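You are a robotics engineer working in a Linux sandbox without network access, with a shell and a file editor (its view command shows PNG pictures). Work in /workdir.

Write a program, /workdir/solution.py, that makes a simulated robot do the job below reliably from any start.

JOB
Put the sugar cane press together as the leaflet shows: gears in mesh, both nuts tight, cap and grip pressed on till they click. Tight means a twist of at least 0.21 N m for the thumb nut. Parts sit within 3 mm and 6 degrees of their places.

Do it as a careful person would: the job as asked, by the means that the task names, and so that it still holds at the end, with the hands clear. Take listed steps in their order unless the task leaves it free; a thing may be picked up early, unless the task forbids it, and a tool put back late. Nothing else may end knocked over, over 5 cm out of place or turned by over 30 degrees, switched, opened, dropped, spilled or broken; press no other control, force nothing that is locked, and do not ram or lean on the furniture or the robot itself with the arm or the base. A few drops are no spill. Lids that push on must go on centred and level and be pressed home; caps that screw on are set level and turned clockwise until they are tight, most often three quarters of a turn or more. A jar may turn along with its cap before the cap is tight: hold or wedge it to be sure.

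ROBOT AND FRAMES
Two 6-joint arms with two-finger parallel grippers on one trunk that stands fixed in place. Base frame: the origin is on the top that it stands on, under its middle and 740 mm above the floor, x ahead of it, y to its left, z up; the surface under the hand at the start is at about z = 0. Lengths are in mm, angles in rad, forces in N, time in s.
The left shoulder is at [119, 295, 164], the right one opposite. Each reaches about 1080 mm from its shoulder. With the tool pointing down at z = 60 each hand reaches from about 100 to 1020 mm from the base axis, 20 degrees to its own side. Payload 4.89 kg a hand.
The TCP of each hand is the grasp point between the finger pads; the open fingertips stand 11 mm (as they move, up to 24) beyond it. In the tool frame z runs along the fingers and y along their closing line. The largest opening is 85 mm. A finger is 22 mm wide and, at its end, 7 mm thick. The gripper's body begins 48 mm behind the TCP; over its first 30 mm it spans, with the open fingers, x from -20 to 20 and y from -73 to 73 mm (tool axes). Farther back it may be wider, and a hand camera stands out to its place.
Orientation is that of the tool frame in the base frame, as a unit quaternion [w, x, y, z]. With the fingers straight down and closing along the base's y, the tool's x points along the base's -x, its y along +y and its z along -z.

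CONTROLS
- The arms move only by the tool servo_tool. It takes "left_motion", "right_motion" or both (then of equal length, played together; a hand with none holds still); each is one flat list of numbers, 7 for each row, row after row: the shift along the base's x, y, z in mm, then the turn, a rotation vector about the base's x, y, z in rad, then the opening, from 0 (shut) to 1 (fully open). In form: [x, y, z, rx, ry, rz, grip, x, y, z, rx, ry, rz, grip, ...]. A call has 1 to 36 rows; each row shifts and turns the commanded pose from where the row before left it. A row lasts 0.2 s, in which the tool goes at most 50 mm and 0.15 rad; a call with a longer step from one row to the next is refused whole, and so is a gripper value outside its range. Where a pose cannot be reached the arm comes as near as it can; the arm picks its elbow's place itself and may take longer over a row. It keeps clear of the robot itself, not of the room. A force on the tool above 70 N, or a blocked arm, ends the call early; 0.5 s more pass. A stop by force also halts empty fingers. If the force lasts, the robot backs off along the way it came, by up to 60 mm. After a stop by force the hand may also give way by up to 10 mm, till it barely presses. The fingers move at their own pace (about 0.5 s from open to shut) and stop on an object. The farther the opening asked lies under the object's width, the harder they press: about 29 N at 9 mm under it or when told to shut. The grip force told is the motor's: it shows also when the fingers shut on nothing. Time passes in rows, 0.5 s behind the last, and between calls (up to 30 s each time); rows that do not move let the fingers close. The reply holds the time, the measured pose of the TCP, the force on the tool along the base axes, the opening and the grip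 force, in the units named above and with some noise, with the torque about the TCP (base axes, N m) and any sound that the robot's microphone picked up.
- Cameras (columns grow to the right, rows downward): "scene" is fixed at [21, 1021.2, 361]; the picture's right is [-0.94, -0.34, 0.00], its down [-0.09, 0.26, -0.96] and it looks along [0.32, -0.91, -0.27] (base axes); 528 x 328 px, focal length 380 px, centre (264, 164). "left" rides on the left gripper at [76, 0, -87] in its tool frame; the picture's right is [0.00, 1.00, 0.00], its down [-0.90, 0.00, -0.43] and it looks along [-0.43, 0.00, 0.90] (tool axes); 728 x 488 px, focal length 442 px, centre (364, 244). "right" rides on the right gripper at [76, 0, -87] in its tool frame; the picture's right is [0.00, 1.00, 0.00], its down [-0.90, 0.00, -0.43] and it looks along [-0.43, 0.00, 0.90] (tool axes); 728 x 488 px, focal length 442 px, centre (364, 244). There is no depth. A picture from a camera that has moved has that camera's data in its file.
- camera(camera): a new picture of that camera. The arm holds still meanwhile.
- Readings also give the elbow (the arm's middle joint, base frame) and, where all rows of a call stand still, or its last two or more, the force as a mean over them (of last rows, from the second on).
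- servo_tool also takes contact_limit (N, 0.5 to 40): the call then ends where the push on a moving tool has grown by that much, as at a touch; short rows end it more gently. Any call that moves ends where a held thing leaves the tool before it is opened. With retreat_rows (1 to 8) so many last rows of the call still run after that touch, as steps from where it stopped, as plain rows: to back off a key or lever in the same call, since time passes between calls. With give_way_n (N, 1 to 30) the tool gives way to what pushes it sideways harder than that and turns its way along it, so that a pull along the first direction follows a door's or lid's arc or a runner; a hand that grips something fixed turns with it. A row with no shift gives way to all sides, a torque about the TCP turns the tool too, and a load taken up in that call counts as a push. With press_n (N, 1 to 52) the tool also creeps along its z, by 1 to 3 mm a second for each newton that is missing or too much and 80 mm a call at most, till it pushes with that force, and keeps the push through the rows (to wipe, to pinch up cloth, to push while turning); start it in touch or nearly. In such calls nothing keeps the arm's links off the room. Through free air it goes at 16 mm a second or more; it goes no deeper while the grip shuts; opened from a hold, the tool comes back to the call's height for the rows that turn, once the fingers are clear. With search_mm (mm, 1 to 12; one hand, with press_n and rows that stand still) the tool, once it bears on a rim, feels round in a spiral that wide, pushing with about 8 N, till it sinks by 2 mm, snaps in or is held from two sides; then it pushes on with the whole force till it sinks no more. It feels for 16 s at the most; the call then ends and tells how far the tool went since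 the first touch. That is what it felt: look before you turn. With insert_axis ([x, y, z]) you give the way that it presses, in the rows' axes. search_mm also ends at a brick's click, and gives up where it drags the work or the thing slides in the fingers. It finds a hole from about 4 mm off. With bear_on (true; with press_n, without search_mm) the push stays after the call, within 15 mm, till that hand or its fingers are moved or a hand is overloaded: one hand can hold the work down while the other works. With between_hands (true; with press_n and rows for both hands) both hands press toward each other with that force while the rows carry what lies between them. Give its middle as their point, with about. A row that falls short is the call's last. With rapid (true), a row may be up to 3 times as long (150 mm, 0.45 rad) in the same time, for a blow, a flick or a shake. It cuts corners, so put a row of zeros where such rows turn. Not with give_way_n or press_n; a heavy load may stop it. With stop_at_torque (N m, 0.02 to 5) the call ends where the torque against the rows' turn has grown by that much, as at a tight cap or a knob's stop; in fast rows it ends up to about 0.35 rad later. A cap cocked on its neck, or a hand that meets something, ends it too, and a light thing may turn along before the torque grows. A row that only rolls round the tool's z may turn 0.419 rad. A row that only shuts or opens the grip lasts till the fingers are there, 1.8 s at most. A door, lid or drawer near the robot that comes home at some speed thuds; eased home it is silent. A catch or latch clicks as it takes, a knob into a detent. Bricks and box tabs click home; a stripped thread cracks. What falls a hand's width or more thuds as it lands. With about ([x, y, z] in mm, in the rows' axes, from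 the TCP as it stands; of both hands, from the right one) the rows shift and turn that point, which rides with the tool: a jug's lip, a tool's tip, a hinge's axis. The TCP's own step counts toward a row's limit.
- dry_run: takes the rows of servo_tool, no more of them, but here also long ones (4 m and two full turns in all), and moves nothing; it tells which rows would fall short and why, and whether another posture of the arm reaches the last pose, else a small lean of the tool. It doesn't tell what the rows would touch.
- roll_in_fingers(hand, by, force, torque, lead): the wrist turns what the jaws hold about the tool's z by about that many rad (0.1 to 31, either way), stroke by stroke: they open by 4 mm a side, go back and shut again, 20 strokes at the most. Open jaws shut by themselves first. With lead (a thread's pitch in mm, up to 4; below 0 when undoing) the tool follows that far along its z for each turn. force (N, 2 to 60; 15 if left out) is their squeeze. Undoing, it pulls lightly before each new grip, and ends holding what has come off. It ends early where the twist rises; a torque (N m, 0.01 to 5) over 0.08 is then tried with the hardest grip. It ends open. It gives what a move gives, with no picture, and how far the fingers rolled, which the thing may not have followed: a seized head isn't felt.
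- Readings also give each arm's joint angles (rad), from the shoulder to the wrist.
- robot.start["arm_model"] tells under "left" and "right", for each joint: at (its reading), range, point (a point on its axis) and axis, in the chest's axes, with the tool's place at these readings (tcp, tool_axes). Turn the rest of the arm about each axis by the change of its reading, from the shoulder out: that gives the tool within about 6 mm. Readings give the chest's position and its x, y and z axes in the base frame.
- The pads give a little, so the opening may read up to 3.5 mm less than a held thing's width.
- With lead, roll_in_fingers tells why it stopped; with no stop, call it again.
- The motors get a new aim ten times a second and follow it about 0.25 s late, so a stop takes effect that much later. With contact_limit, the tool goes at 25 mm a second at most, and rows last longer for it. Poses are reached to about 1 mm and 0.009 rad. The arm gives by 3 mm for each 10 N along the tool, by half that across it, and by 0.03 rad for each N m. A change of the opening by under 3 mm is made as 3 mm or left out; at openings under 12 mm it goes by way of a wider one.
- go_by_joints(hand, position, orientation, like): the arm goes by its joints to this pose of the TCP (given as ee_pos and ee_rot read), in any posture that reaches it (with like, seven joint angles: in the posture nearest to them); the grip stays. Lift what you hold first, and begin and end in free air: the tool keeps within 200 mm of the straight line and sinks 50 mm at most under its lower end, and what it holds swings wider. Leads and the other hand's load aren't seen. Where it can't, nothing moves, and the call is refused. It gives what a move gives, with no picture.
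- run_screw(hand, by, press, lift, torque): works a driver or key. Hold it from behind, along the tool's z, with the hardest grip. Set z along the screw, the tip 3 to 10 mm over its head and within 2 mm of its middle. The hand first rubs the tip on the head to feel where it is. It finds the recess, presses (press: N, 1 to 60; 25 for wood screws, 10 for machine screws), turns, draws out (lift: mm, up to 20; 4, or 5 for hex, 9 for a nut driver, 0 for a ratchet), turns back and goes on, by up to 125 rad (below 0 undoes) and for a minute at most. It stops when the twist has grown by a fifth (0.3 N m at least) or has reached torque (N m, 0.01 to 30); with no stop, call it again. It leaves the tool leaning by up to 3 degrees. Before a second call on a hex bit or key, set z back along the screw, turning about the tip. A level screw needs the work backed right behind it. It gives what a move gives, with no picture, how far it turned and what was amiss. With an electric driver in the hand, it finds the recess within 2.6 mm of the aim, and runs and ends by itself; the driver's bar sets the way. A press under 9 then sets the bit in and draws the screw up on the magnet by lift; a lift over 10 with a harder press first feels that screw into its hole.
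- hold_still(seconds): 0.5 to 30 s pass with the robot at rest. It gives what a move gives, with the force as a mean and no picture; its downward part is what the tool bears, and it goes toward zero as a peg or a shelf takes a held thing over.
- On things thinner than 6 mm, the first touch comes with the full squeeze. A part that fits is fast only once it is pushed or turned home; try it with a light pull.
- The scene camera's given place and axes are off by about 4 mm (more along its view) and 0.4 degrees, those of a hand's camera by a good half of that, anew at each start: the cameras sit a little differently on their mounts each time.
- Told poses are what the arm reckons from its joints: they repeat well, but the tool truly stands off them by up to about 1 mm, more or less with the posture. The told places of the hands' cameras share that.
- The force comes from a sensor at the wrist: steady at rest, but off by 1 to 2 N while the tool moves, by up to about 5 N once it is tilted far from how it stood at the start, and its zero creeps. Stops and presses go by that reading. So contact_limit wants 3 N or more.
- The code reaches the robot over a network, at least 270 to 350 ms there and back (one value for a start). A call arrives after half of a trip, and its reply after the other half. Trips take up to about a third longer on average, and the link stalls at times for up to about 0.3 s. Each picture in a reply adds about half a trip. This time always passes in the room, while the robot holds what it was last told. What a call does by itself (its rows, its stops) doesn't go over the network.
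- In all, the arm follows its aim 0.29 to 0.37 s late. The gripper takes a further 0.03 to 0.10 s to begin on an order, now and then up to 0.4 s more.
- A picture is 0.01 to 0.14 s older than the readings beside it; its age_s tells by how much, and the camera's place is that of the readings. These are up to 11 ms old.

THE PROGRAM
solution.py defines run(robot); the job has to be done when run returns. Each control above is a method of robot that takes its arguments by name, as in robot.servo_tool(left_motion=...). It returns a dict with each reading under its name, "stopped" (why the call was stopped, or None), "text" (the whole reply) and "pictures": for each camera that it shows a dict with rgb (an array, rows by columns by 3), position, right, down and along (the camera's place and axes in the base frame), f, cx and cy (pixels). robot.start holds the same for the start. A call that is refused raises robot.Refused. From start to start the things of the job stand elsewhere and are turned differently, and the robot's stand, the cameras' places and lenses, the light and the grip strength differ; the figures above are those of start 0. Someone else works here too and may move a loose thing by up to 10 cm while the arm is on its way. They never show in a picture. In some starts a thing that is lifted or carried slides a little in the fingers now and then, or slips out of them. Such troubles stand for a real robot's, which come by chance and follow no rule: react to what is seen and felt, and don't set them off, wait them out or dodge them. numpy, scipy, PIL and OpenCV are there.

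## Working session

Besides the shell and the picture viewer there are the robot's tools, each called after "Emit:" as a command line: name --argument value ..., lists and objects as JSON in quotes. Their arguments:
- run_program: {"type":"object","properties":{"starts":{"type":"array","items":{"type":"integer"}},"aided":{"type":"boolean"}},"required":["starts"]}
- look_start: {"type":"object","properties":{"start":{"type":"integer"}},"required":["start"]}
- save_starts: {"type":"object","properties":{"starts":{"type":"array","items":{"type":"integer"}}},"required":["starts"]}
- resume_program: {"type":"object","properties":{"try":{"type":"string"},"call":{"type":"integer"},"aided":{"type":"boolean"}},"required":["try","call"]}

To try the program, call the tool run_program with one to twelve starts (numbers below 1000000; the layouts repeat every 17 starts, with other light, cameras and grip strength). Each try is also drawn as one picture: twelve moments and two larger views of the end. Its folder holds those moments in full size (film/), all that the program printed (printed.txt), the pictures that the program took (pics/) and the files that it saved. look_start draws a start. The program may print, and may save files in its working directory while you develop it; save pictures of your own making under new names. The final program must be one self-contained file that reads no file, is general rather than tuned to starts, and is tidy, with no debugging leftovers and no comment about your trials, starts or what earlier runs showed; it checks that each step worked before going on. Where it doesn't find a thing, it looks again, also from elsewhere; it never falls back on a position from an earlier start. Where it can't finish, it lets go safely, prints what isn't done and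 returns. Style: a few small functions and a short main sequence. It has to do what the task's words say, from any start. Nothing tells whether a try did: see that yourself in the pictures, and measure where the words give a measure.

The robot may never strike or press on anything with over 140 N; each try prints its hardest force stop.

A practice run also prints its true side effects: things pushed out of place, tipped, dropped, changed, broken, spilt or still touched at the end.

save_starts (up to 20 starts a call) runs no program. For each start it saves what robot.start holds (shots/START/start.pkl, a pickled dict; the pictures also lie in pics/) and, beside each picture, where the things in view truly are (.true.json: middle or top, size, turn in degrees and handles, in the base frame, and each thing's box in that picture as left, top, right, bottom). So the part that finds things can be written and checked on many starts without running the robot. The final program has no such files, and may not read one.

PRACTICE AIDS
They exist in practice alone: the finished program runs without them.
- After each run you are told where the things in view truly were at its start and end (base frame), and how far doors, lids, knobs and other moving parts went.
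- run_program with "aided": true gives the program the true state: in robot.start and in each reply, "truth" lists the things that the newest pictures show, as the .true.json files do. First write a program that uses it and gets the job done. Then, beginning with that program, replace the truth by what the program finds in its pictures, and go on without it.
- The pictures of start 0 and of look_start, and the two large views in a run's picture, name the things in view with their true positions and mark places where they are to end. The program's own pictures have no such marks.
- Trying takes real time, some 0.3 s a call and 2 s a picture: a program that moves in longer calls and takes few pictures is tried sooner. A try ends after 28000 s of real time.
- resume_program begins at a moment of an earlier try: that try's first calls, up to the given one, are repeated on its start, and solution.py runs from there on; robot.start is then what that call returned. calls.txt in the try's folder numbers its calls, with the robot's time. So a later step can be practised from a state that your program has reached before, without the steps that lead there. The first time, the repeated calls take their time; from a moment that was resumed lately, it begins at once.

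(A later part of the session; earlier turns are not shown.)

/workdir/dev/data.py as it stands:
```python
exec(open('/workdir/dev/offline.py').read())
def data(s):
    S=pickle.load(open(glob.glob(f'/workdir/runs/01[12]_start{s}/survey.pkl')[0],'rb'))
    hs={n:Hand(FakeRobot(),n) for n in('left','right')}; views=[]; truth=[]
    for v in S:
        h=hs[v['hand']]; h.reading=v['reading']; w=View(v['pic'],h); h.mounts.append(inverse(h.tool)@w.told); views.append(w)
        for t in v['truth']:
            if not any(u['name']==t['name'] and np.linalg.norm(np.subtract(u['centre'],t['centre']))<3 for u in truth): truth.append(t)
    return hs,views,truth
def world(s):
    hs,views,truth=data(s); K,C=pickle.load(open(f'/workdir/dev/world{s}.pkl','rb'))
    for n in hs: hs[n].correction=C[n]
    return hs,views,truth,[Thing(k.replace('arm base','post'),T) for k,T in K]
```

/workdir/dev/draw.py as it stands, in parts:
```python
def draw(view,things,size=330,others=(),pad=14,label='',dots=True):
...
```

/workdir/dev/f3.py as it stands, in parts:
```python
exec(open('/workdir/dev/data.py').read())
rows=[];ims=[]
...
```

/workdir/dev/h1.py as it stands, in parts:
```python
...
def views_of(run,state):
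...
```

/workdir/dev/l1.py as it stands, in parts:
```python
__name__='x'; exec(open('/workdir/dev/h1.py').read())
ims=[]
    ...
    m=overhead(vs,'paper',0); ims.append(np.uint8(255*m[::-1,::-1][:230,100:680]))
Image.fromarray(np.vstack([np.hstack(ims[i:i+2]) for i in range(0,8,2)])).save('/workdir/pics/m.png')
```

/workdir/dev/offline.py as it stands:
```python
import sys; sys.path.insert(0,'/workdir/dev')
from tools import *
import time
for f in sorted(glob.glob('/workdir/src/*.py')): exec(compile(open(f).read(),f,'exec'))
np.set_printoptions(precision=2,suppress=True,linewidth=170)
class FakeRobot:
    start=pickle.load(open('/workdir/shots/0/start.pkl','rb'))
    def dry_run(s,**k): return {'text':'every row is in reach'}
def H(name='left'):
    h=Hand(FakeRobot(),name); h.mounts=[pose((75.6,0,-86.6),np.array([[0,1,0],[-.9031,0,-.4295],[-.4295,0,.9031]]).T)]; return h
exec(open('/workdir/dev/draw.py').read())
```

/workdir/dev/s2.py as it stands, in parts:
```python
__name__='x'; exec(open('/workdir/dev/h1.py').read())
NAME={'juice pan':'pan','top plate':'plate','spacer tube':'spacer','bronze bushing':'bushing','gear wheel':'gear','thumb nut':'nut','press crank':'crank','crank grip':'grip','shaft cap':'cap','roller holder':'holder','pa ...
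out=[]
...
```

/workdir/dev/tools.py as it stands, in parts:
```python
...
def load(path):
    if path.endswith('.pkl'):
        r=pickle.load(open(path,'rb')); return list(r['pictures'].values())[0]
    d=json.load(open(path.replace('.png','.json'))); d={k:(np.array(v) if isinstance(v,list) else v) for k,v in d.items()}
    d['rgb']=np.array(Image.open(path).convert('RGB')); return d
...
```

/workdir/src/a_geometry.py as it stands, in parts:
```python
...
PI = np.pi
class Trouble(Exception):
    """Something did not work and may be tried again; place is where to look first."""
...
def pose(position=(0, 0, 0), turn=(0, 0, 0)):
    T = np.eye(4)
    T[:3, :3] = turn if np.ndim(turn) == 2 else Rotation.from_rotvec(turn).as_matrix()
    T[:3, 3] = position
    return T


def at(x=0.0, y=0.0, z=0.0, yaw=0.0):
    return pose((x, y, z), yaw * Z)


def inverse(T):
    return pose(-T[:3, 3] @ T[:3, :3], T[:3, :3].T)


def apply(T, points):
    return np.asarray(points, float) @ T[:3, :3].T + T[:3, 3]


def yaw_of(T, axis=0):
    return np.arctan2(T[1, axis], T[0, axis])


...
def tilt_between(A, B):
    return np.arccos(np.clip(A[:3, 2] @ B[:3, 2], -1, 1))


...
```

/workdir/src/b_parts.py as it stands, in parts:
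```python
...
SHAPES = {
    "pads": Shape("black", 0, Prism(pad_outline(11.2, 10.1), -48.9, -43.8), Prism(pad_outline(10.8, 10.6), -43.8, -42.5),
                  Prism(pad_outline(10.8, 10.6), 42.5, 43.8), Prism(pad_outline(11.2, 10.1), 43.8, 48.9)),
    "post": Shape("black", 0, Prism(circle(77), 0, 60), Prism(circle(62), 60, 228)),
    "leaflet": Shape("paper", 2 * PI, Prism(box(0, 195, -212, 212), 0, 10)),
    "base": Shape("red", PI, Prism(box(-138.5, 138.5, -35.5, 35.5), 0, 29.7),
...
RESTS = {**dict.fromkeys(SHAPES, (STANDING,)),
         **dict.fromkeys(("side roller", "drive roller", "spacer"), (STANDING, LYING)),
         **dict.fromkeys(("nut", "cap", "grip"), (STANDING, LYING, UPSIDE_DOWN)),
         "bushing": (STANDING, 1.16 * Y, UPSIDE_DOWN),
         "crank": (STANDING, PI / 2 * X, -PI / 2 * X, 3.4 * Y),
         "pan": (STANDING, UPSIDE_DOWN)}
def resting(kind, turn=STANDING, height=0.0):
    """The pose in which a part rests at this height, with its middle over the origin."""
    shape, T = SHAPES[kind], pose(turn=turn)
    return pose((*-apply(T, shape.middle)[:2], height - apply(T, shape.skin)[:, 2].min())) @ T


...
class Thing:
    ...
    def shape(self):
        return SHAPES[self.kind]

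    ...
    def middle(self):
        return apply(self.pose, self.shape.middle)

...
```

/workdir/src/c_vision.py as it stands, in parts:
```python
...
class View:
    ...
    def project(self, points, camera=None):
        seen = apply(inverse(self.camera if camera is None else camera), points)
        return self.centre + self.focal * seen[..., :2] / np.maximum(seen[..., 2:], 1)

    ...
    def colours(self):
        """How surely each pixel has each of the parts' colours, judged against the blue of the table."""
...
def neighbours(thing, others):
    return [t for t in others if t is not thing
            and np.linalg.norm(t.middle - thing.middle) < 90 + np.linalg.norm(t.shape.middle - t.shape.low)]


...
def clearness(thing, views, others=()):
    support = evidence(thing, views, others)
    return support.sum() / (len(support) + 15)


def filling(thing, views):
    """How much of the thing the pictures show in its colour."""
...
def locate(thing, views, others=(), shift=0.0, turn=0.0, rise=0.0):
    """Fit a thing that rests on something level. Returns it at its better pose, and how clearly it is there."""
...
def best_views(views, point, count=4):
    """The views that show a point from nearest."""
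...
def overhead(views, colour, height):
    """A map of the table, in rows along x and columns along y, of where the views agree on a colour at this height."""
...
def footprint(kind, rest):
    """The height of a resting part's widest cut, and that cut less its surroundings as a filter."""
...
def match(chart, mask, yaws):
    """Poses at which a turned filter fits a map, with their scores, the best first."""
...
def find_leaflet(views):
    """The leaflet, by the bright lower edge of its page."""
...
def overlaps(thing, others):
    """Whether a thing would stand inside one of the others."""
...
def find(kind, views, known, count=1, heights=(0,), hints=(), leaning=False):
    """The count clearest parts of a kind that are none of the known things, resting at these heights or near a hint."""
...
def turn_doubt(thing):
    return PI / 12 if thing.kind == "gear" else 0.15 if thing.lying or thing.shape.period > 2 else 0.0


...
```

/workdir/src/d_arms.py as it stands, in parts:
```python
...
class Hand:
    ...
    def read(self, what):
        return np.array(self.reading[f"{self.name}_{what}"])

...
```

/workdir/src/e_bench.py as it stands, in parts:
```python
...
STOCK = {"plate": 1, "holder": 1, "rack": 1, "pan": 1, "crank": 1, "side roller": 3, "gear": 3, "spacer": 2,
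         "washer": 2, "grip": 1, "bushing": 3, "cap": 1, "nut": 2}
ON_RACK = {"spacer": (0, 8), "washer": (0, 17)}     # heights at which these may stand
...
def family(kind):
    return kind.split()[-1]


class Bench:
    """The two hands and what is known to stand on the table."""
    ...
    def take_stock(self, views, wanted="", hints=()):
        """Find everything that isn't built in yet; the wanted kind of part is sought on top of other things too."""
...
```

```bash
        return clearness(Thing(kind, T), [view], others)

    sunk = max((at(z=-depth) @ expected for depth in np.arange(-2, 10, 0.4)), key=clear)
    shifted = Thing(kind, sweep(Thing(kind, sunk), [view], pads, 5, 0.25, others))
    shifted = align(shifted, [view], pads, (2, 2, 0, 0, 0, 0.05), others)[0]
    seen = shifted if clear(shifted) > clear(sunk) + 0.1 else sunk
    if clear(seen) < 0.25:
        raise Trouble(f"the {kind} does not sit right in the fingers", hand.origin[:3, 3])
    hand.load = Thing(kind, inverse(view.tool) @ seen)


def carry(bench, hand, goal):
    """Bring the held part over its goal, unless it is on its way in there already."""
    if np.hypot(*(hand.held.pose - goal)[:2, 3]) > 3 or tilt_between(hand.held.pose, goal) > 0.1:
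        bench.travel(hand, above(bench, hand.load.kind, goal) @ inverse(hand.load.pose))


def let_go(hand):
    part = hand.held
    hand.load = None
    hand.open_to(hand.opening + 2 + SLACK)
    hand.move(clear_of(part, hand.tool, hand.opening), contact_limit=10)


def set_down(bench, hand, goal):
    if not hand.move(at(z=4) @ goal @ inverse(hand.load.pose), contact_limit=4):
        hand.rise(-20, pace=1.5, contact_limit=4)
    bench.loose.append(Thing(hand.load.kind, goal))
    let_go(hand)


def free_spots(bench, hand, kind, turn):
    """Poses in which a part could rest like this on the emptiest patches of the table near a hand."""
    taken = cKDTree(np.vstack([thing.skin for thing in bench.things])[:, :2])
    grid = np.mgrid[230:580:15, -100:560:15].reshape(2, -1).T * (1, hand.side)
    radius = np.hypot(*(grid - hand.shoulder[:2]).T)
    space = np.minimum(taken.query(grid)[0], 170) * (radius > 320) - abs(radius - 450) / 20
    bands = np.digitize(grid[:, 1] * hand.side, (120, 340))
    spots = [grid[bands == band][space[bands == band].argmax()] for band in range(3)]
    goals = [at(*spot, 0, yaw) @ resting(kind, turn) for spot in spots for yaw in ROUND[::2]]
    return [goal for goal in goals if taken.query(Thing(kind, goal).skin[::3, :2])[0].min() > 20]


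def fetch(bench, parts):
    """Bring one of the parts, which lie or are hard to get at, to an open patch, as nearly upright as can be."""
    kind = parts[0].kind
    for turn, slack in itertools.product(RESTS[kind], (SLACK, NARROW)):
        move = plan(bench, parts, lambda hand: free_spots(bench, hand, kind, turn), LEANS, slack)
        if move:
            pick(bench, move)
            carry(bench, move.hand, move.goal)
            check_load(bench, move.hand)
            return set_down(bench, move.hand, move.goal)
    raise Trouble(f"there is no room to take the {kind}", parts[0].middle)


def empty_hands(bench):
    """What a hand still holds goes back to where it lay."""
    for hand in bench.hands:
        if hand.load:
            carry(bench, hand, hand.origin)
            set_down(bench, hand, hand.origin)
E
cat > src/g_steps.py <<'E'


# ---------------------------------------------------------------- the leaflet's steps

TIGHT = 0.3     # N m
PITCH = 2.0
PLAY = 0.13     # of a hexagon shaft in its hole, either way
# Where a part does not go in, it is tried turned (hexagons only) and shifted along the tool's x and y.
TURNS = (0.3, -0.3)
SHIFTS = ((-1, 0), (1, 0), (0, 1), (0, -1), (0, 0), (-2, 0), (2, 0), (1.3, 1.3), (-1.3, -1.3), (1.3, -1.3), (-1.3, 1.3))
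# How far aside the table is looked over anew, for each further try at a step.
RETRIES = (0, 40, -40, 20, -20, 0, 40, -40, 20)


def enter(bench, hand, step, goal):
    """Lower the held part a little way into its fit, trying round about. Returns the turn with which it went in."""
    tries = [(0, 0, 0)] + [(turn, 0, 0) for turn in TURNS if step.fit is key_on] + [(0, *xy) for xy in SHIFTS]
    for turn, x, y in tries:
        if (turn, x, y) == (0, 0, 0) or step.kind == "crank":
            check_load(bench, hand)
        if step.fit in (screw_on, press_on) and tilt_between(hand.load.pose, DOWN) > 0.07:
            raise Trouble(f"the {step.kind} has tilted in the fingers", hand.origin[:3, 3])
        start = goal @ at(z=step.entry - step.z + 2.5, yaw=turn) @ inverse(hand.load.pose) @ at(x, y)
        hand.move(start, contact_limit=6)
        hand.settle(start, [hand.load.pose[:3, 3], hand.load.middle])
        hand.rise(-7.5, pace=0.8, contact_limit=4)
        if start[2, 3] - hand.tool[2, 3] > 2.5 + step.lead_in:
            return turn
        hand.move(at(z=4) @ start)
    raise Trouble(f"the {step.kind} does not go onto its place", goal[:3, 3])


def above_seat(hand, goal):
    return hand.held.pose[2, 3] - goal[2, 3]


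def push_home(hand, step, goal):
    """Lower the held part onto its seat, feeling for the fit where it sticks."""
    for _ in range(3):
        hand.rise(-3 - above_seat(hand, goal), pace=2.5, contact_limit=7)
        if above_seat(hand, goal) < step.drop + 3:
            return
        hand.follow([hand.tool], press_n=10, search_mm=3)
    raise Trouble(f"the {step.kind} does not go down to its seat", goal[:3, 3])


def slide_on(bench, hand, step, goal, twist):
    enter(bench, hand, step, goal)
    push_home(hand, step, goal)


def key_on(bench, hand, step, goal, twist):
    """Slide a hexagon hole onto its shaft, and turn both into line before the part goes down."""
    twist += enter(bench, hand, step, goal @ at(yaw=twist))
    hand.rise(step.entry - step.z - 7.5 - above_seat(hand, goal), contact_limit=7)
    height = at(z=above_seat(hand, goal))
    for yaw in (-np.sign(twist) * PLAY, 0) if abs(twist) > 0.04 else ():
        hand.move(height @ goal @ at(yaw=yaw) @ inverse(hand.load.pose))
    push_home(hand, step, goal)


def screw_on(bench, hand, step, goal, twist):
    """Run a nut down its rod till the twist tells that it is tight."""
    enter(bench, hand, step, goal)
    for _ in range(4):
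        hand.reading = hand.robot.roll_in_fingers(hand=hand.name, by=31, torque=TIGHT, lead=PITCH)
        if hand.reading["stopped"]:
            break
    if "rose to the torque" not in (hand.reading["stopped"] or "") or abs(above_seat(hand, goal)) > 4:
        let_go(hand)
        raise Trouble("the nut did not run down tight", goal[:3, 3])


def press_on(bench, hand, step, goal, twist):
    """Push a part on, harder each time, till it is heard to snap in."""
    hand.heard = ""
    enter(bench, hand, step, goal)
    hand.rise(-above_seat(hand, goal), pace=2.5, contact_limit=7)
    for force in (15, 25, 35):
        hand.follow([hand.tool] * 8, press_n=force)
        if "snap" in hand.heard or "click" in hand.heard:
            return
    raise Trouble(f"the {step.kind} did not click", goal[:3, 3])


@dataclass
class Step:
    """Where a part belongs in the base's frame, and how it gets there.

    Its close fit begins at the height entry, and it is in once it has gone lead_in deeper. It may be let go drop above
    its seat. mate is the kind of part onto which it goes, if that has to be looked at first.
    """
    kind: str
    x: float
    z: float
    entry: float
    fit: callable = slide_on
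    lead_in: float = 3.0
    drop: float = 0.0
    yaw: float = 0.0
    mate: str = ""

    def goals(self, hand):
        period = 0 if "roller" in self.kind else SHAPES[self.kind].period
        yaws = np.arange(0, 2 * PI - 0.01, period) if period else ROUND
        return [hand.base @ at(self.x, 0, self.z, self.yaw + yaw) for yaw in yaws]


STEPS = [Step("pan", 0, 30, 45),
         Step("side roller", -48, 32, 45), Step("drive roller", 0, 32, 45), Step("side roller", 48, 32, 45),
         *[Step("spacer", x, 30, 144.5) for x in RODS],
         Step("plate", 0, 119, 144.5),
         *[Step("bushing", x, 119, 132, drop=4) for x in AXES],
         *[Step("washer", x, 129, 144.5, drop=6) for x in RODS],
         *[Step("nut", x, 131, 144.5, screw_on, lead_in=-9) for x in RODS],
         *[Step("gear", x, 133, 148, key_on, yaw=PI / 12, mate="side roller") for x in (-48, 48)],
         Step("gear", 0, 133, 157, key_on, mate="drive roller"),
         Step("crank", 0, 148, 157, key_on, mate="drive roller"),
         Step("cap", 0, 158, 166, press_on, lead_in=-9, mate="drive roller"),
         Step("grip", THROW, 158, 187.5, press_on, mate="crank")]


def choose(bench, step):
    """Decide which hand takes which of the step's parts and how, first fetching one out if none can be used as it lies."""
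    for _ in range(4):
        parts = [thing for thing in bench.loose if thing.kind == step.kind]
        if not parts:
            raise Trouble(f"no {step.kind} was found")
        goal = step.goals(bench.hands[0])[0]
        parts = [part for part in parts if in_the_way(bench, part)] or parts
        move = plan(bench, [part for part in parts if part.upright], step.goals)
        if move:
            return move
        fetch(bench, parts)
    raise Trouble(f"the {step.kind} is hard to get at", parts[0].middle)


def in_the_way(bench, part):
    """Whether a loose part lies on the press."""
    return (abs(apply(inverse(bench.built[0].pose), part.middle)[:2]) < (140, 36)).all()


def see_mate(bench, step, move):
    """The pose of the shaft or pin onto which the part goes."""
    mate = min((thing for thing in bench.built if thing.kind == step.mate), key=lambda thing: gap(thing.pose, move.goal))
    move.hand.open_to(move.opening)
    views = bench.inspect(move.hand, clear_of(mate, move.goal @ move.grasp, move.opening))
    others = [thing for thing in bench.things if thing is not mate]
    seen, clear = locate(mate, views, others, shift=2.5, turn=0.1 if step.kind == "grip" else PI / 6, rise=1)
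    if clear < 0.25:
        raise Trouble(f"the {step.mate} was not seen clearly", mate.middle)
    mate.pose = seen.pose
    return seen.pose @ at(THROW * (step.kind == "grip"))


def gear_goal(bench, step, move):
    """The roomiest goal near the planned one that suits the way the held gear's hexagon is turned."""
    space = Space(move.hand, bench.things)
    goals = [goal for goal in step.goals(move.hand) if abs(wrap(yaw_of(goal) - yaw_of(move.goal))) < 0.6]
    return max(goals, key=lambda goal: space.ease(at(z=10) @ goal @ move.grasp, move.opening))


def seated(part, goal):
    """Whether a part is seen where it belongs."""
    turned = wrap(yaw_of(part.pose) - yaw_of(goal), part.shape.period) if part.shape.period > 2 else 0.0
    return gap(part.pose, goal) < 3 and tilt_between(part.pose, goal) < 0.07 and abs(turned) < 0.09


def install(bench, step):
    move = choose(bench, step)
    hand = move.hand
    mate = see_mate(bench, step, move) if step.mate else move.goal
    pick(bench, move)
    goal = gear_goal(bench, step, move) if step.kind == "gear" else move.goal
    goal[:2, 3] = mate[:2, 3]
    twist = wrap(yaw_of(mate) - yaw_of(goal), PI / 3) if step.fit is key_on else 0.0
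    carry(bench, hand, goal @ at(yaw=twist))
    step.fit(bench, hand, step, goal, twist)
    let_go(hand)
    part = Thing(step.kind, goal)
    bench.loose.append(part)
    if step.fit in (slide_on, key_on):
        seen, clear = locate(part, bench.inspect(hand, hand.tool), bench.things, shift=2, turn=0.04, rise=2)
        if clear < 0.3 or not seated(seen, goal):
            raise Trouble(f"the {step.kind} does not sit in its place", part.middle)
    return part


def recover(bench, step, trouble, shift):
    """See where everything is after some trouble. Returns the step's part if it sits in its place after all."""
    empty_hands(bench)
    if trouble.place is not None:
        bench.look_about(trouble.place)
    goal = step.goals(bench.hands[0])[0]
    hints = [Thing(step.kind, at(z=z) @ goal) for z in (0, step.entry - step.z)]
    bench.take_stock(bench.survey(shift) + list(bench.glances), family(step.kind), hints)
    if step.fit in (slide_on, key_on):
        return next((part for part in bench.loose if part.kind == step.kind and seated(part, goal)), None)


def do(bench, step):
    """Carry out a step, as often as it takes."""
    bench.tried, trouble = [], None
    for shift in (None, *RETRIES):
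        try:
            part = trouble and recover(bench, step, trouble, shift) or install(bench, step)
        except Trouble as error:
            trouble = error
            print(f"Trying again: {trouble}.")
        else:
            bench.loose.remove(part)
            return bench.built.append(part)
    raise trouble
E
sed -i '/^        goal = step.goals(bench.hands\[0\])\[0\]$/d' src/g_steps.py; grep -n "goals(bench" src/g_steps.py
cat > src/h_main.py <<'E'


# ---------------------------------------------------------------- the job

def get_ready(bench):
    for shift in RETRIES[:3]:
        try:
            return bench.get_bearings(shift)
        except Trouble as trouble:
            print(f"Looking again: {trouble}.")
    raise Trouble("the press could not be made out on the table")


def stand_back(bench):
    """Put down whatever is held and take both hands clear."""
    for action in (empty_hands, *[lambda bench, hand=hand: bench.park(hand) for hand in bench.hands]):
        try:
            action(bench)
        except Trouble as trouble:
            print(f"While standing back: {trouble}.")


def run(robot):
    bench = Bench(robot)
    try:
        get_ready(bench)
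        for step in STEPS:
            do(bench, step)
        print("The press is put together.")
    except (Trouble, robot.Refused) as trouble:
        missing = ", ".join(step.kind for step in STEPS[max(len(bench.built) - 1, 0):])
        print(f"Not done ({trouble}). Still to be put in: {missing}.")
    stand_back(bench)
E
python3 dev/build.py
```

```text
193:    goal = step.goals(bench.hands[0])[0]
1478 lines
```

```bash
cd /workdir
cat > dev/t3.py <<'E'
"""offline stock test: t3.py old:9 019_start3 ..."""
import sys; ARGS=sys.argv[1:]
__name__='x'; exec(open('/workdir/dev/h1.py').read()); exec(open('/workdir/dev/data.py').read().split('\n',1)[1])
NAME={'juice pan':'pan','top plate':'plate','spacer tube':'spacer','bronze bushing':'bushing','gear wheel':'gear','thumb nut':'nut','press crank':'crank','crank grip':'grip','shaft cap':'cap','roller holder':'holder','parts board':'rack'}
def merge(lists):
    out=[]
    for l in lists:
        for t in l or []:
            if 'centre' in t and not any(u['name']==t['name'] and np.linalg.norm(np.subtract(u['centre'],t['centre']))<4 for u in out): out.append(t)
    return out
def bench_for(a):
    b=Bench(FakeRobot())
    if a.startswith('old:'):
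        hs,views,truth,K=world(int(a[4:])); b.built=[t for t in K if t.kind=='base']
    else:
        hs,V,st=views_of(a,'state0'); views=V[:24]; truth=merge(v.truth for v in views); b.built=[Thing(*t) for t in st['built']]
    b.hands=list(hs.values()); b.fixed.append(find_leaflet(views[:16]))
    if a.startswith('old:'):
        for h in b.hands: h.base=b.built[0].pose
    return b,views,truth
def report(b,views,truth):
    out=[]
    for t in b.loose:
        c=[u for u in truth if NAME.get(u['name'],u['name'])==t.kind]
        d=min([np.linalg.norm(t.middle-u['centre']) for u in c],default=-1)
        near=best_views(views,t.middle); cl=clearness(t,near,neighbours(t,b.things)); f=filling(t,near)
        out.append(f"{t.kind[:7]}{'' if t.upright else '/%d'%np.degrees(tilt_between(t.pose,np.eye(4)))} {cl*f:.2f}"+(f' !!{d:.0f}@{t.middle.round()}' if d>5 else ' ?' if d<0 else ''))
    return ' | '.join(out)
if ARGS and ARGS[0]!='-':
  for a in ARGS:
    b,views,truth=bench_for(a); t0=time.time(); b.take_stock(views)
    print(a,f'{time.time()-t0:.0f}s',len(b.loose),'leaf',b.fixed[-1].pose[:2,3],round(np.degrees(yaw_of(b.fixed[-1].pose)),1),report(b,views,truth),flush=True)
    pickle.dump(([(t.kind,t.pose) for t in b.fixed],[(t.kind,t.pose) for t in b.built],[(t.kind,t.pose) for t in b.loose],[h.base for h in b.hands]),open(f'/workdir/dev/lay_{a.replace(":","")}.pkl','wb'))
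E
export OMP_NUM_THREADS=1 OPENBLAS_NUM_THREADS=1
(python3 dev/t3.py 019_start{0,1,2,3,4,5,6,7} > /tmp/a.txt 2>&1 &  python3 dev/t3.py old:{8,9,10,11,13,14,15} > /tmp/b.txt 2>&1; wait); cat /tmp/a.txt /tmp/b.txt
```

```text
019_start0 65s 22 leaf [618.  48.] 0.0 plate 0.75 | holder 0.70 ? | rack 0.34 ? | pan 0.51 | crank 0.48 | side ro 0.26 | side ro/89 0.26 | drive r 0.25 | gear 0.37 | gear 0.37 | gear 0.36 | spacer 0.48 | spacer 0.43 | washer 0.65 | washer 0.59 | grip/89 0.47 ? | bushing 0.70 | bushing 0.70 | bushing 0.58 | cap 0.37 ? | nut 0.48 | nut 0.46
019_start1 67s 22 leaf [618. -50.] 0.0 plate 0.72 | holder 0.67 ? | rack 0.36 ? | pan 0.52 | crank 0.50 | side ro 0.35 | side ro 0.33 | drive r 0.26 | gear 0.34 | gear 0.29 | gear 0.28 | spacer 0.38 | spacer/89 0.37 !!518@[ 331. -301.   18.] | washer 0.64 | washer 0.58 | grip/89 0.44 | bushing 0.71 | bushing 0.58 | bushing 0.42 | cap/89 0.34 !!411@[834. 205.  10.] | nut 0.40 | nut 0.41
019_start2 55s 22 leaf [618.   0.] 0.0 plate 0.73 | holder 0.68 ? | rack 0.31 ? | pan 0.54 | crank 0.51 | side ro 0.25 | side ro/89 0.20 !!909@[ 853. -543.   23.] | drive r 0.21 | gear 0.34 | gear 0.31 | gear 0.30 | spacer 0.37 | spacer 0.35 | washer 0.33 !!499@[218. -89.   1.] | washer 0.30 !!214@[148. 293.   1.] | grip/89 0.53 ? | bushing 0.71 | bushing 0.58 | bushing 0.54 | cap 0.39 ? | nut 0.40 ? | nut/180 0.28 ?
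019_start3 61s 22 leaf [ 614. -152.] -0.9 plate 0.70 | holder 0.67 ? | rack 0.34 ? | pan 0.57 | crank 0.42 | side ro 0.36 | drive r 0.32 | side ro 0.22 | gear 0.36 | gear 0.34 | gear 0.28 | spacer 0.43 | spacer/89 0.38 !!523@[ 403. -419.   18.] | washer 0.72 | washer 0.69 | grip/89 0.44 ? | bushing 0.72 | bushing 0.55 | bushing 0.51 | cap 0.37 ? | nut 0.50 ? | nut 0.44 ?
019_start4 53s 22 leaf [614.   6.] 0.0 plate 0.72 | holder 0.71 ? | rack 0.34 ? | pan 0.57 | crank 0.51 | side ro/89 0.23 | drive r/89 0.21 !!742@[846. 544.  23.] | side ro 0.20 | gear 0.34 | gear 0.33 | gear 0.32 | spacer 0.44 | spacer 0.36 | washer 0.64 | washer 0.61 | grip/89 0.45 | bushing 0.61 | bushing 0.58 | bushing 0.50 | cap/89 0.35 ? | nut 0.43 | nut 0.21 !!559@[ 835. -285.    7.]
019_start5 53s 22 leaf [ 600. -128.] -0.9 plate 0.72 | holder 0.67 ? | rack 0.32 ? | pan 0.60 | crank 0.49 | side ro 0.44 | drive r 0.31 | side ro 0.20 | gear 0.38 | gear 0.37 | gear 0.24 | spacer 0.42 | spacer/89 0.37 !!478@[ 355. -356.   18.] | washer 0.76 | washer 0.76 | grip/89 0.42 | bushing 0.66 | bushing 0.61 | bushing 0.54 | cap 0.34 ? | nut 0.50 | nut 0.49
019_start6 46s 22 leaf [602.  22.] -2.6 plate 0.73 | holder 0.68 ? | rack 0.35 ? | pan 0.54 | crank 0.44 | drive r 0.32 | side ro/89 0.21 !!562@[ 853. -533.   23.] | side ro/89 0.19 !!635@[855. 556.  23.] | gear 0.34 | gear 0.29 | gear 0.27 | spacer 0.41 | spacer 0.31 | washer 0.64 | washer 0.63 | grip/89 0.42 | bushing 0.66 | bushing 0.61 | bushing 0.41 | cap 0.31 ? | nut 0.47 | nut 0.40
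019_start7 43s 22 leaf [610.  12.] -2.6 plate 0.70 | holder 0.68 ? | rack 0.34 ? | pan 0.60 | crank 0.45 | side ro 0.31 | side ro 0.30 | drive r 0.21 | gear 0.36 | gear 0.34 | gear 0.33 | spacer 0.41 | spacer 0.34 | washer 0.71 | washer 0.67 | grip/89 0.45 ? | bushing 0.68 | bushing 0.54 | bushing 0.53 | cap 0.33 ? | nut 0.32 ? | nut/180 0.26 ?
old:8 54s 22 leaf [618.  50.] 0.0 plate 0.73 | holder 0.66 ? | rack 0.33 ? | pan 0.43 | crank 0.54 | side ro 0.32 | drive r/89 0.32 | side ro/89 0.22 !!615@[ 855. -416.   23.] | gear 0.29 | gear 0.29 | gear 0.27 | spacer 0.46 !!8@[402. 321.  44.] | spacer/89 0.42 !!461@[833. 519.  10.] | washer 0.78 | washer 0.56 | grip/89 0.52 | bushing 0.77 | bushing 0.66 | bushing 0.58 | cap/180 0.35 !!140@[ 354. -177.    8.] | nut 0.46 | nut/180 0.31 !!606@[ 841. -541.    7.]
old:9 62s 22 leaf [508.  -8.] -0.9 plate 0.73 | holder 0.70 ? | rack 0.36 ? | pan 0.49 | crank 0.57 | side ro 0.36 | drive r 0.33 | side ro 0.27 | gear 0.37 | gear 0.32 | gear 0.31 | spacer 0.38 !!612@[745. 728.  44.] | spacer 0.35 | washer 0.29 !!395@[359. -34.   1.] | washer 0.24 !!702@[ 354. -343.   18.] | grip/89 0.42 | bushing 0.70 | bushing 0.68 | bushing 0.58 | cap 0.44 ? | nut/89 0.38 !!462@[787. 135.  14.] | nut/89 0.33 !!471@[787. 158.  14.]
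old:10 55s 22 leaf [614. 142.] 0.9 plate 0.74 | holder 0.67 ? | rack 0.34 ? | pan 0.53 | crank 0.57 | drive r 0.34 | side ro 0.32 | side ro 0.30 | gear 0.37 | gear 0.34 | gear 0.34 | spacer 0.43 | spacer/89 0.36 !!729@[ 137. -292.   18.] | washer 0.37 !!420@[305. 110.   1.] | washer 0.41 !!338@[485. 237.   1.] | grip/89 0.45 ? | bushing 0.75 | bushing 0.70 | bushing 0.67 | cap 0.44 ? | nut 0.28 !!772@[ 838. -449.    7.] | nut/89 0.27 !!8@[482. 235.  14.]
old:11 61s 21 leaf [556.  48.] -0.9 plate 0.76 | holder 0.66 ? | rack 0.31 ? | pan 0.44 | side ro 0.34 | drive r 0.33 | side ro 0.31 | gear 0.34 | gear 0.33 | gear 0.31 | spacer 0.47 | spacer/89 0.38 !!902@[ 106. -602.   10.] | washer 0.74 | washer 0.64 | grip/89 0.46 ? | bushing 0.72 | bushing 0.54 | bushing 0.54 | cap 0.35 ? | nut 0.44 !!57@[501.  -9.   7.] | nut 0.43
old:13 53s 22 leaf [606. -36.] 0.9 plate 0.75 | holder 0.70 ? | rack 0.36 ? | pan 0.60 | crank 0.49 | drive r 0.33 | side ro 0.32 | side ro/89 0.26 !!218@[853. 407.  23.] | gear 0.34 | gear 0.34 | gear 0.33 | spacer/89 0.50 !!431@[832. 331.  10.] | spacer 0.34 | washer 0.58 | washer 0.55 | grip/89 0.25 ? | bushing 0.59 | bushing 0.58 | bushing 0.58 | cap 0.40 ? | nut 0.49 ? | nut 0.47 ?
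old:14 44s 22 leaf [618. -48.] 0.0 plate 0.71 | holder 0.63 ? | rack 0.33 ? | pan 0.48 | crank 0.56 | drive r 0.27 | side ro/89 0.24 | side ro 0.24 | gear 0.39 | gear 0.34 | gear 0.33 | spacer/89 0.42 !!847@[ 833. -526.   10.] | spacer 0.42 | washer 0.74 | washer 0.73 | grip/89 0.20 ? | bushing 0.62 | bushing 0.57 | bushing 0.56 | cap 0.34 ? | nut 0.47 ? | nut 0.46 ?
old:15 41s 22 leaf [618. -36.] 0.0 plate 0.71 | holder 0.69 ? | rack 0.35 | pan 0.60 | crank 0.54 | drive r 0.36 | side ro 0.34 | side ro 0.25 | gear 0.31 | gear 0.30 | gear 0.28 | spacer 0.44 | spacer 0.35 | washer 0.73 | washer 0.72 | grip/89 0.42 | bushing 0.78 | bushing 0.62 | bushing 0.53 | cap 0.38 | nut 0.44 | nut 0.40
```

```bash
cd /workdir; cat > dev/t4.py <<'E'
import sys; sys.argv=['x','-']; exec(open('/workdir/dev/t3.py').read())
ims=[]
for a in ('019_start2','old:9','019_start1'):
    b,views,truth=bench_for(a); F,B,L,_=pickle.load(open(f'/workdir/dev/lay_{a.replace(":","")}.pkl','rb'))
    r=[Thing(*t) for t in L if t[0]=='rack'][0]; near=best_views(views,r.middle)
    f=Thing('rack',r.pose@at(yaw=PI))
    print(a,clearness(r,near),clearness(f,near),filling(r,near),[apply(inverse(r.pose),u['centre']).round() for u in truth if u['name']=='washer'])
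    for v in near[:3]:
        im=draw(v,[r],480); o=np.zeros((330,480,3),np.uint8); o[:min(330,im.shape[0]),:min(480,im.shape[1])]=im[:330,:480]; ims.append(o)
Image.fromarray(np.vstack([np.hstack(ims[i:i+3]) for i in range(0,9,3)])).save('/workdir/pics/m.png')
E
python3 dev/t4.py
```

```text
019_start2 0.5720954405858729 0.6105047487745098 0.500882013705136 [array([84.,  1., 18.]), array([34.,  1., 18.])]
old:9 0.6074506186238333 0.6500452210404458 0.5835342356120531 [array([85., -0., 18.]), array([35., -0., 18.])]
019_start1 0.6222570474431447 0.5739540934857356 0.5395213557015306 [array([-86.,  -1.,  18.]), array([-36.,  -1.,  18.])]
```

View /workdir/pics/m.png

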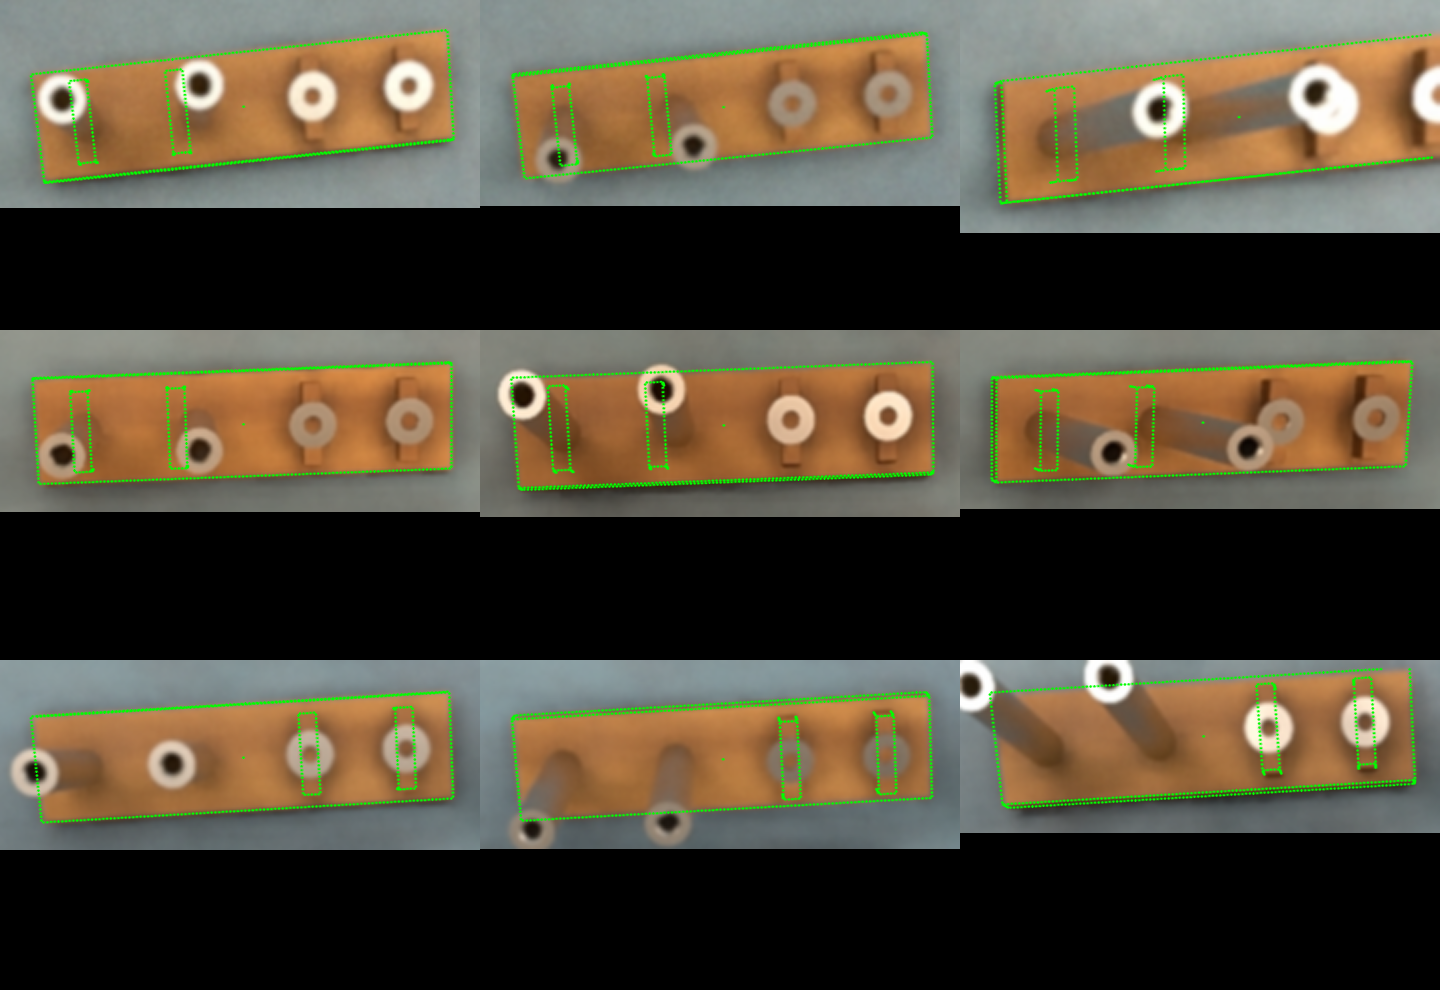

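```bash
cd /workdir; cat > dev/s3.py <<'E'
import sys; AR=sys.argv[1:]; sys.argv=['x','-']; exec(open('/workdir/dev/t3.py').read())
def hullstats(thing,views):
    ins,out=[],[]
    for v in views:
        px=v.project(thing.skin); m=np.zeros(v.image.shape[:2],np.uint8)
        cv2.fillConvexPoly(m,cv2.convexHull(np.int32(px+.5)),1)
        ring=(cv2.dilate(m,np.ones((13,13)))>cv2.dilate(m,np.ones((3,3))))&(v.open_ground>0); m=(m>0)&(v.open_ground>0)
        c=v.colours[thing.shape.colour]; ins.append(c[m]); out.append(c[ring])
    return np.concatenate(ins+[[0]]).mean()/255,np.concatenate(out+[[0]]).mean()/255
for a in AR:
    b,views,truth=bench_for(a)
    if a.startswith('old:'): K=[t for t in world(int(a[4:]))[3] if t.kind not in('post','leaflet','base')]
    else: K=[Thing(*t) for t in pickle.load(open(f'/workdir/runs/{a}/state0.pkl','rb'))['loose']]
    rows=[]; order=list(STOCK)
    for kind in order[5:]:
        known=b.things+[t for t in K if order.index('side roller' if 'roller' in t.kind else t.kind)<order.index(kind)]
        tr=[np.array(u['centre']) for u in truth if family(NAME.get(u['name'],u['name']))==family(kind)]+[t.middle for t in K if family(t.kind)==family(kind) and kind in('cap','nut','grip')]
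        for r,turn in enumerate(RESTS[kind]):
          for h in ON_RACK.get(kind,(0,)):
            rest=resting(kind,turn,h); height,mask=footprint(kind,rest); chart=overhead(views,SHAPES[kind].colour,height)
            period = SHAPES[kind].period if abs(rest[2, 2]) > 0.9 else 2 * PI
            yaws = np.arange(0, PI, min(12 / len(mask), 0.3)) if period >= PI else np.zeros(1)
            for half in (0,PI)[:1+(period>PI)]:
                n=0
                for T,sc in match(chart,mask,half+yaws):
                    t=Thing(kind,T@rest); near=best_views(views,t.middle)
                    if not near or t.middle[0]>810 or overlaps(t,known) or (h and not any(k.kind=='rack' and np.hypot(*(k.middle-t.middle)[:2])<125 for k in known)): continue
                    t,cl=locate(t,near,known,shift=5,turn=turn_doubt(t))
                    d=min([np.hypot(*(t.middle-c)[:2]) for c in tr],default=999)
                    rows.append(dict(a=a,kind=kind,r=r,h=h,rank=n,sc=sc,cl=cl,fill=filling(t,near),hull=hullstats(t,near),d=d,mid=t.middle,pose=t.pose,nv=len(near)))
                    n+=1
                    if n>=STOCK[kind]+3: break
    pickle.dump(rows,open(f'/tmp/s3_{a.replace(":","")}.pkl','wb')); print(a,len(rows),flush=True)
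E
export OMP_NUM_THREADS=1 OPENBLAS_NUM_THREADS=1
(python3 dev/s3.py 019_start{0,1,2,3,4,5,6,7} > /tmp/a.txt 2>&1 &  python3 dev/s3.py old:{8,9,10,11,13,14,15} > /tmp/b.txt 2>&1; wait); cat /tmp/a.txt /tmp/b.txt
```

```text
019_start0 131
019_start1 131
019_start2 138
019_start3 130
019_start4 139
019_start5 135
019_start6 137
019_start7 132
old:8 133
old:9 138
old:10 140
old:11 137
old:13 135
old:14 128
old:15 133
```

```bash
cd /workdir; cat > dev/s4.py <<'E'
import pickle,glob,numpy as np
np.set_printoptions(precision=2,suppress=True,linewidth=200)
R=[r for f in sorted(glob.glob('/tmp/s3_*.pkl')) for r in pickle.load(open(f,'rb'))]
F={'cl':lambda r:r['cl'],'cl*sc':lambda r:r['cl']*r['sc'],'cl*hull':lambda r:r['cl']*r['hull'][0],'cl*con':lambda r:r['cl']*(r['hull'][0]-r['hull'][1]),
   'cl*(.3+con)':lambda r:r['cl']*(.3+r['hull'][0]-r['hull'][1])/1.3,'cl*(1+con)':lambda r:r['cl']*(1+r['hull'][0]-r['hull'][1])/2,'cl*con.6':lambda r:r['cl']*(r['hull'][0]-.6*r['hull'][1])}
for kind in dict.fromkeys(r['kind'] for r in R):
    print(kind)
    for name,f in F.items():
        marg=[]; tv=[]; fv=[]
        for a in dict.fromkeys(r['a'] for r in R):
            rs=[r for r in R if r['a']==a and r['kind']==kind]
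            groups=[]
            for r in sorted((r for r in rs if r['d']<6),key=lambda r:-f(r)):
                if all(np.hypot(*(r['mid']-g['mid'])[:2])>15 for g in groups): groups.append(r)
            fl=[f(r) for r in rs if r['d']>40]
            if groups: tv.append(f(groups[-1])); fv.append(max(fl)); marg.append(tv[-1]/fv[-1])
        print(f'   {name:12} true min {np.sort(tv)[:4]} false max {np.sort(fv)[-4:]} ratio {np.sort(marg)[:5]}')
E
python3 dev/s4.py
```

```text
side roller
   cl           true min [0.34 0.36 0.37 0.37] false max [0.32 0.33 0.34 0.43] ratio [1.14 1.17 1.31 1.36 1.39]
   cl*sc        true min [0.21 0.23 0.28 0.28] false max [0.17 0.17 0.18 0.28] ratio [1.53 1.64 1.64 1.67 1.89]
   cl*hull      true min [0.18 0.19 0.21 0.21] false max [0.22 0.25 0.26 0.27] ratio [0.98 0.98 1.04 1.11 1.12]
   cl*con       true min [0.07 0.09 0.11 0.16] false max [0.18 0.19 0.21 0.21] ratio [0.63 0.81 0.84 0.94 1.35]
   cl*(.3+con)  true min [0.14 0.15 0.18 0.23] false max [0.21 0.22 0.22 0.24] ratio [0.98 1.01 1.06 1.15 1.36]
   cl*(1+con)   true min [0.21 0.22 0.26 0.28] false max [0.24 0.26 0.27 0.29] ratio [1.06 1.18 1.24 1.33 1.37]
   cl*con.6     true min [0.12 0.13 0.16 0.18] false max [0.19 0.19 0.21 0.23] ratio [0.94 0.96 1.01 1.06 1.25]
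gear
   cl           true min [0.41 0.42 0.44 0.47] false max [0.24 0.24 0.3  0.31] ratio [1.59 1.7  2.04 2.1  2.16]
   cl*sc        true min [0.27 0.29 0.3  0.32] false max [0.11 0.11 0.12 0.13] ratio [2.74 2.87 2.93 3.46 3.5 ]
   cl*hull      true min [0.26 0.27 0.27 0.27] false max [0.2  0.22 0.23 0.29] ratio [1.05 1.38 1.48 1.54 1.55]
   cl*con       true min [0.26 0.27 0.27 0.27] false max [0.11 0.13 0.13 0.13] ratio [2.13 2.51 2.67 2.87 3.61]
   cl*(.3+con)  true min [0.3  0.31 0.32 0.32] false max [0.15 0.15 0.15 0.17] ratio [2.19 2.2  2.33 2.53 3.12]
   cl*(1+con)   true min [0.34 0.35 0.37 0.38] false max [0.18 0.19 0.2  0.21] ratio [1.97 2.   2.13 2.41 2.66]
   cl*con.6     true min [0.26 0.27 0.27 0.27] false max [0.14 0.17 0.17 0.17] ratio [1.84 1.84 1.89 2.07 2.29]
spacer
   cl           true min [0.58 0.59 0.6  0.61] false max [0.4  0.42 0.45 0.5 ] ratio [1.23 1.5  1.53 1.56 1.56]
   cl*sc        true min [0.29 0.3  0.3  0.3 ] false max [0.19 0.21 0.25 0.34] ratio [1.05 1.38 1.65 1.67 1.73]
   cl*hull      true min [0.34 0.34 0.35 0.37] false max [0.37 0.38 0.41 0.42] ratio [0.97 1.01 1.03 1.05 1.07]
   cl*con       true min [0.28 0.28 0.29 0.3 ] false max [0.18 0.21 0.22 0.24] ratio [1.26 1.51 1.73 1.79 1.79]
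   cl*(.3+con)  true min [0.36 0.36 0.37 0.37] false max [0.22 0.26 0.26 0.29] ratio [1.35 1.61 1.63 1.77 1.86]
   cl*(1+con)   true min [0.44 0.45 0.45 0.46] false max [0.27 0.3  0.34 0.34] ratio [1.42 1.49 1.7  1.71 1.75]
   cl*con.6     true min [0.32 0.32 0.32 0.33] false max [0.22 0.27 0.29 0.31] ratio [1.15 1.27 1.36 1.47 1.49]
washer
   cl           true min [0.69 0.73 0.74 0.75] false max [0.54 0.55 0.55 0.58] ratio [1.19 1.41 1.47 1.5  1.51]
   cl*sc        true min [0.5  0.54 0.55 0.57] false max [0.31 0.31 0.31 0.36] ratio [1.66 1.67 1.79 1.88 1.93]
   cl*hull      true min [0.61 0.61 0.62 0.63] false max [0.42 0.43 0.44 0.49] ratio [1.25 1.46 1.5  1.51 1.53]
   cl*con       true min [0.52 0.57 0.59 0.6 ] false max [0.35 0.36 0.37 0.45] ratio [1.32 1.43 1.53 1.69 1.86]
   cl*(.3+con)  true min [0.56 0.61 0.63 0.63] false max [0.38 0.4  0.41 0.47] ratio [1.35 1.39 1.52 1.69 1.81]
   cl*(1+con)   true min [0.61 0.66 0.67 0.67] false max [0.43 0.43 0.47 0.49] ratio [1.28 1.47 1.52 1.63 1.69]
   cl*con.6     true min [0.56 0.6  0.6  0.61] false max [0.38 0.38 0.4  0.46] ratio [1.29 1.5  1.53 1.61 1.71]
grip
   cl           true min [0.57 0.57 0.58 0.59] false max [0.35 0.38 0.39 0.39] ratio [1.49 1.68 1.7  1.72 1.72]
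   cl*sc        true min [0.45 0.47 0.47 0.48] false max [0.18 0.19 0.19 0.19] ratio [2.4  2.54 2.74 2.83 2.85]
   cl*hull      true min [0.48 0.49 0.49 0.49] false max [0.28 0.28 0.33 0.36] ratio [1.37 1.56 1.93 2.03 2.04]
   cl*con       true min [0.48 0.49 0.49 0.49] false max [0.16 0.18 0.19 0.22] ratio [2.33 2.51 2.91 3.3  3.61]
   cl*(.3+con)  true min [0.5  0.51 0.51 0.51] false max [0.2  0.21 0.24 0.25] ratio [2.12 2.14 2.67 2.8  2.81]
   cl*(1+con)   true min [0.53 0.53 0.54 0.54] false max [0.27 0.27 0.29 0.29] ratio [1.83 1.96 2.24 2.28 2.28]
   cl*con.6     true min [0.48 0.49 0.49 0.49] false max [0.19 0.21 0.26 0.27] ratio [1.88 1.95 2.73 2.8  2.81]
bushing
   cl           true min [0.67 0.68 0.7  0.7 ] false max [0.33 0.34 0.38 0.39] ratio [1.91 2.06 2.19 2.21 2.23]
   cl*sc        true min [0.34 0.47 0.5  0.53] false max [0.12 0.12 0.12 0.14] ratio [2.81 4.15 4.27 4.44 5.16]
   cl*hull      true min [0.38 0.51 0.52 0.54] false max [0.22 0.24 0.24 0.27] ratio [1.6  2.16 2.58 2.68 2.69]
   cl*con       true min [0.38 0.51 0.52 0.53] false max [0.12 0.13 0.14 0.15] ratio [3.87 4.11 4.64 4.79 4.9 ]
   cl*(.3+con)  true min [0.47 0.54 0.58 0.58] false max [0.17 0.18 0.19 0.2 ] ratio [2.93 3.19 3.49 3.67 3.71]
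   cl*(1+con)   true min [0.58 0.59 0.63 0.63] false max [0.23 0.24 0.25 0.26] ratio [2.4  2.71 2.76 2.94 2.95]
   cl*con.6     true min [0.38 0.51 0.52 0.53] false max [0.16 0.16 0.17 0.2 ] ratio [2.53 2.93 3.76 3.78 3.84]
cap
   cl           true min [0.61 0.61 0.67 0.68] false max [0.46 0.46 0.48 0.49] ratio [1.38 1.43 1.48 1.5  1.51]
   cl*sc        true min [0.45 0.45 0.52 0.52] false max [0.24 0.25 0.25 0.26] ratio [1.77 2.21 2.22 2.24 2.24]
   cl*hull      true min [0.37 0.38 0.38 0.39] false max [0.39 0.41 0.41 0.43] ratio [0.92 0.94 0.97 1.02 1.14]
   cl*con       true min [0.37 0.37 0.38 0.39] false max [0.34 0.35 0.36 0.37] ratio [1.06 1.08 1.17 1.24 1.38]
   cl*(.3+con)  true min [0.43 0.43 0.46 0.46] false max [0.36 0.37 0.38 0.4 ] ratio [1.15 1.21 1.25 1.35 1.47]
   cl*(1+con)   true min [0.49 0.49 0.53 0.55] false max [0.38 0.4  0.41 0.43] ratio [1.24 1.33 1.35 1.46 1.57]
   cl*con.6     true min [0.37 0.37 0.38 0.39] false max [0.35 0.36 0.38 0.39] ratio [1.   1.02 1.11 1.2  1.27]
nut
   cl           true min [0.47 0.64 0.66 0.68] false max [0.47 0.51 0.51 0.54] ratio [1.22 1.26 1.33 1.36 1.48]
   cl*sc        true min [0.22 0.52 0.53 0.54] false max [0.24 0.24 0.24 0.25] ratio [1.26 2.34 2.36 2.39 2.51]
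   cl*hull      true min [0.22 0.44 0.48 0.49] false max [0.37 0.39 0.42 0.48] ratio [0.78 1.14 1.29 1.38 1.4 ]
   cl*con       true min [0.22 0.43 0.48 0.49] false max [0.2  0.2  0.21 0.23] ratio [1.51 2.42 2.58 2.64 2.67]
   cl*(.3+con)  true min [0.28 0.49 0.51 0.52] false max [0.25 0.26 0.26 0.3 ] ratio [1.47 1.97 2.17 2.3  2.3 ]
   cl*(1+con)   true min [0.35 0.56 0.57 0.57] false max [0.32 0.32 0.33 0.38] ratio [1.36 1.65 1.76 1.84 1.98]
   cl*con.6     true min [0.22 0.43 0.48 0.49] false max [0.24 0.27 0.28 0.33] ratio [1.1  1.67 1.95 1.99 2.2 ]
```

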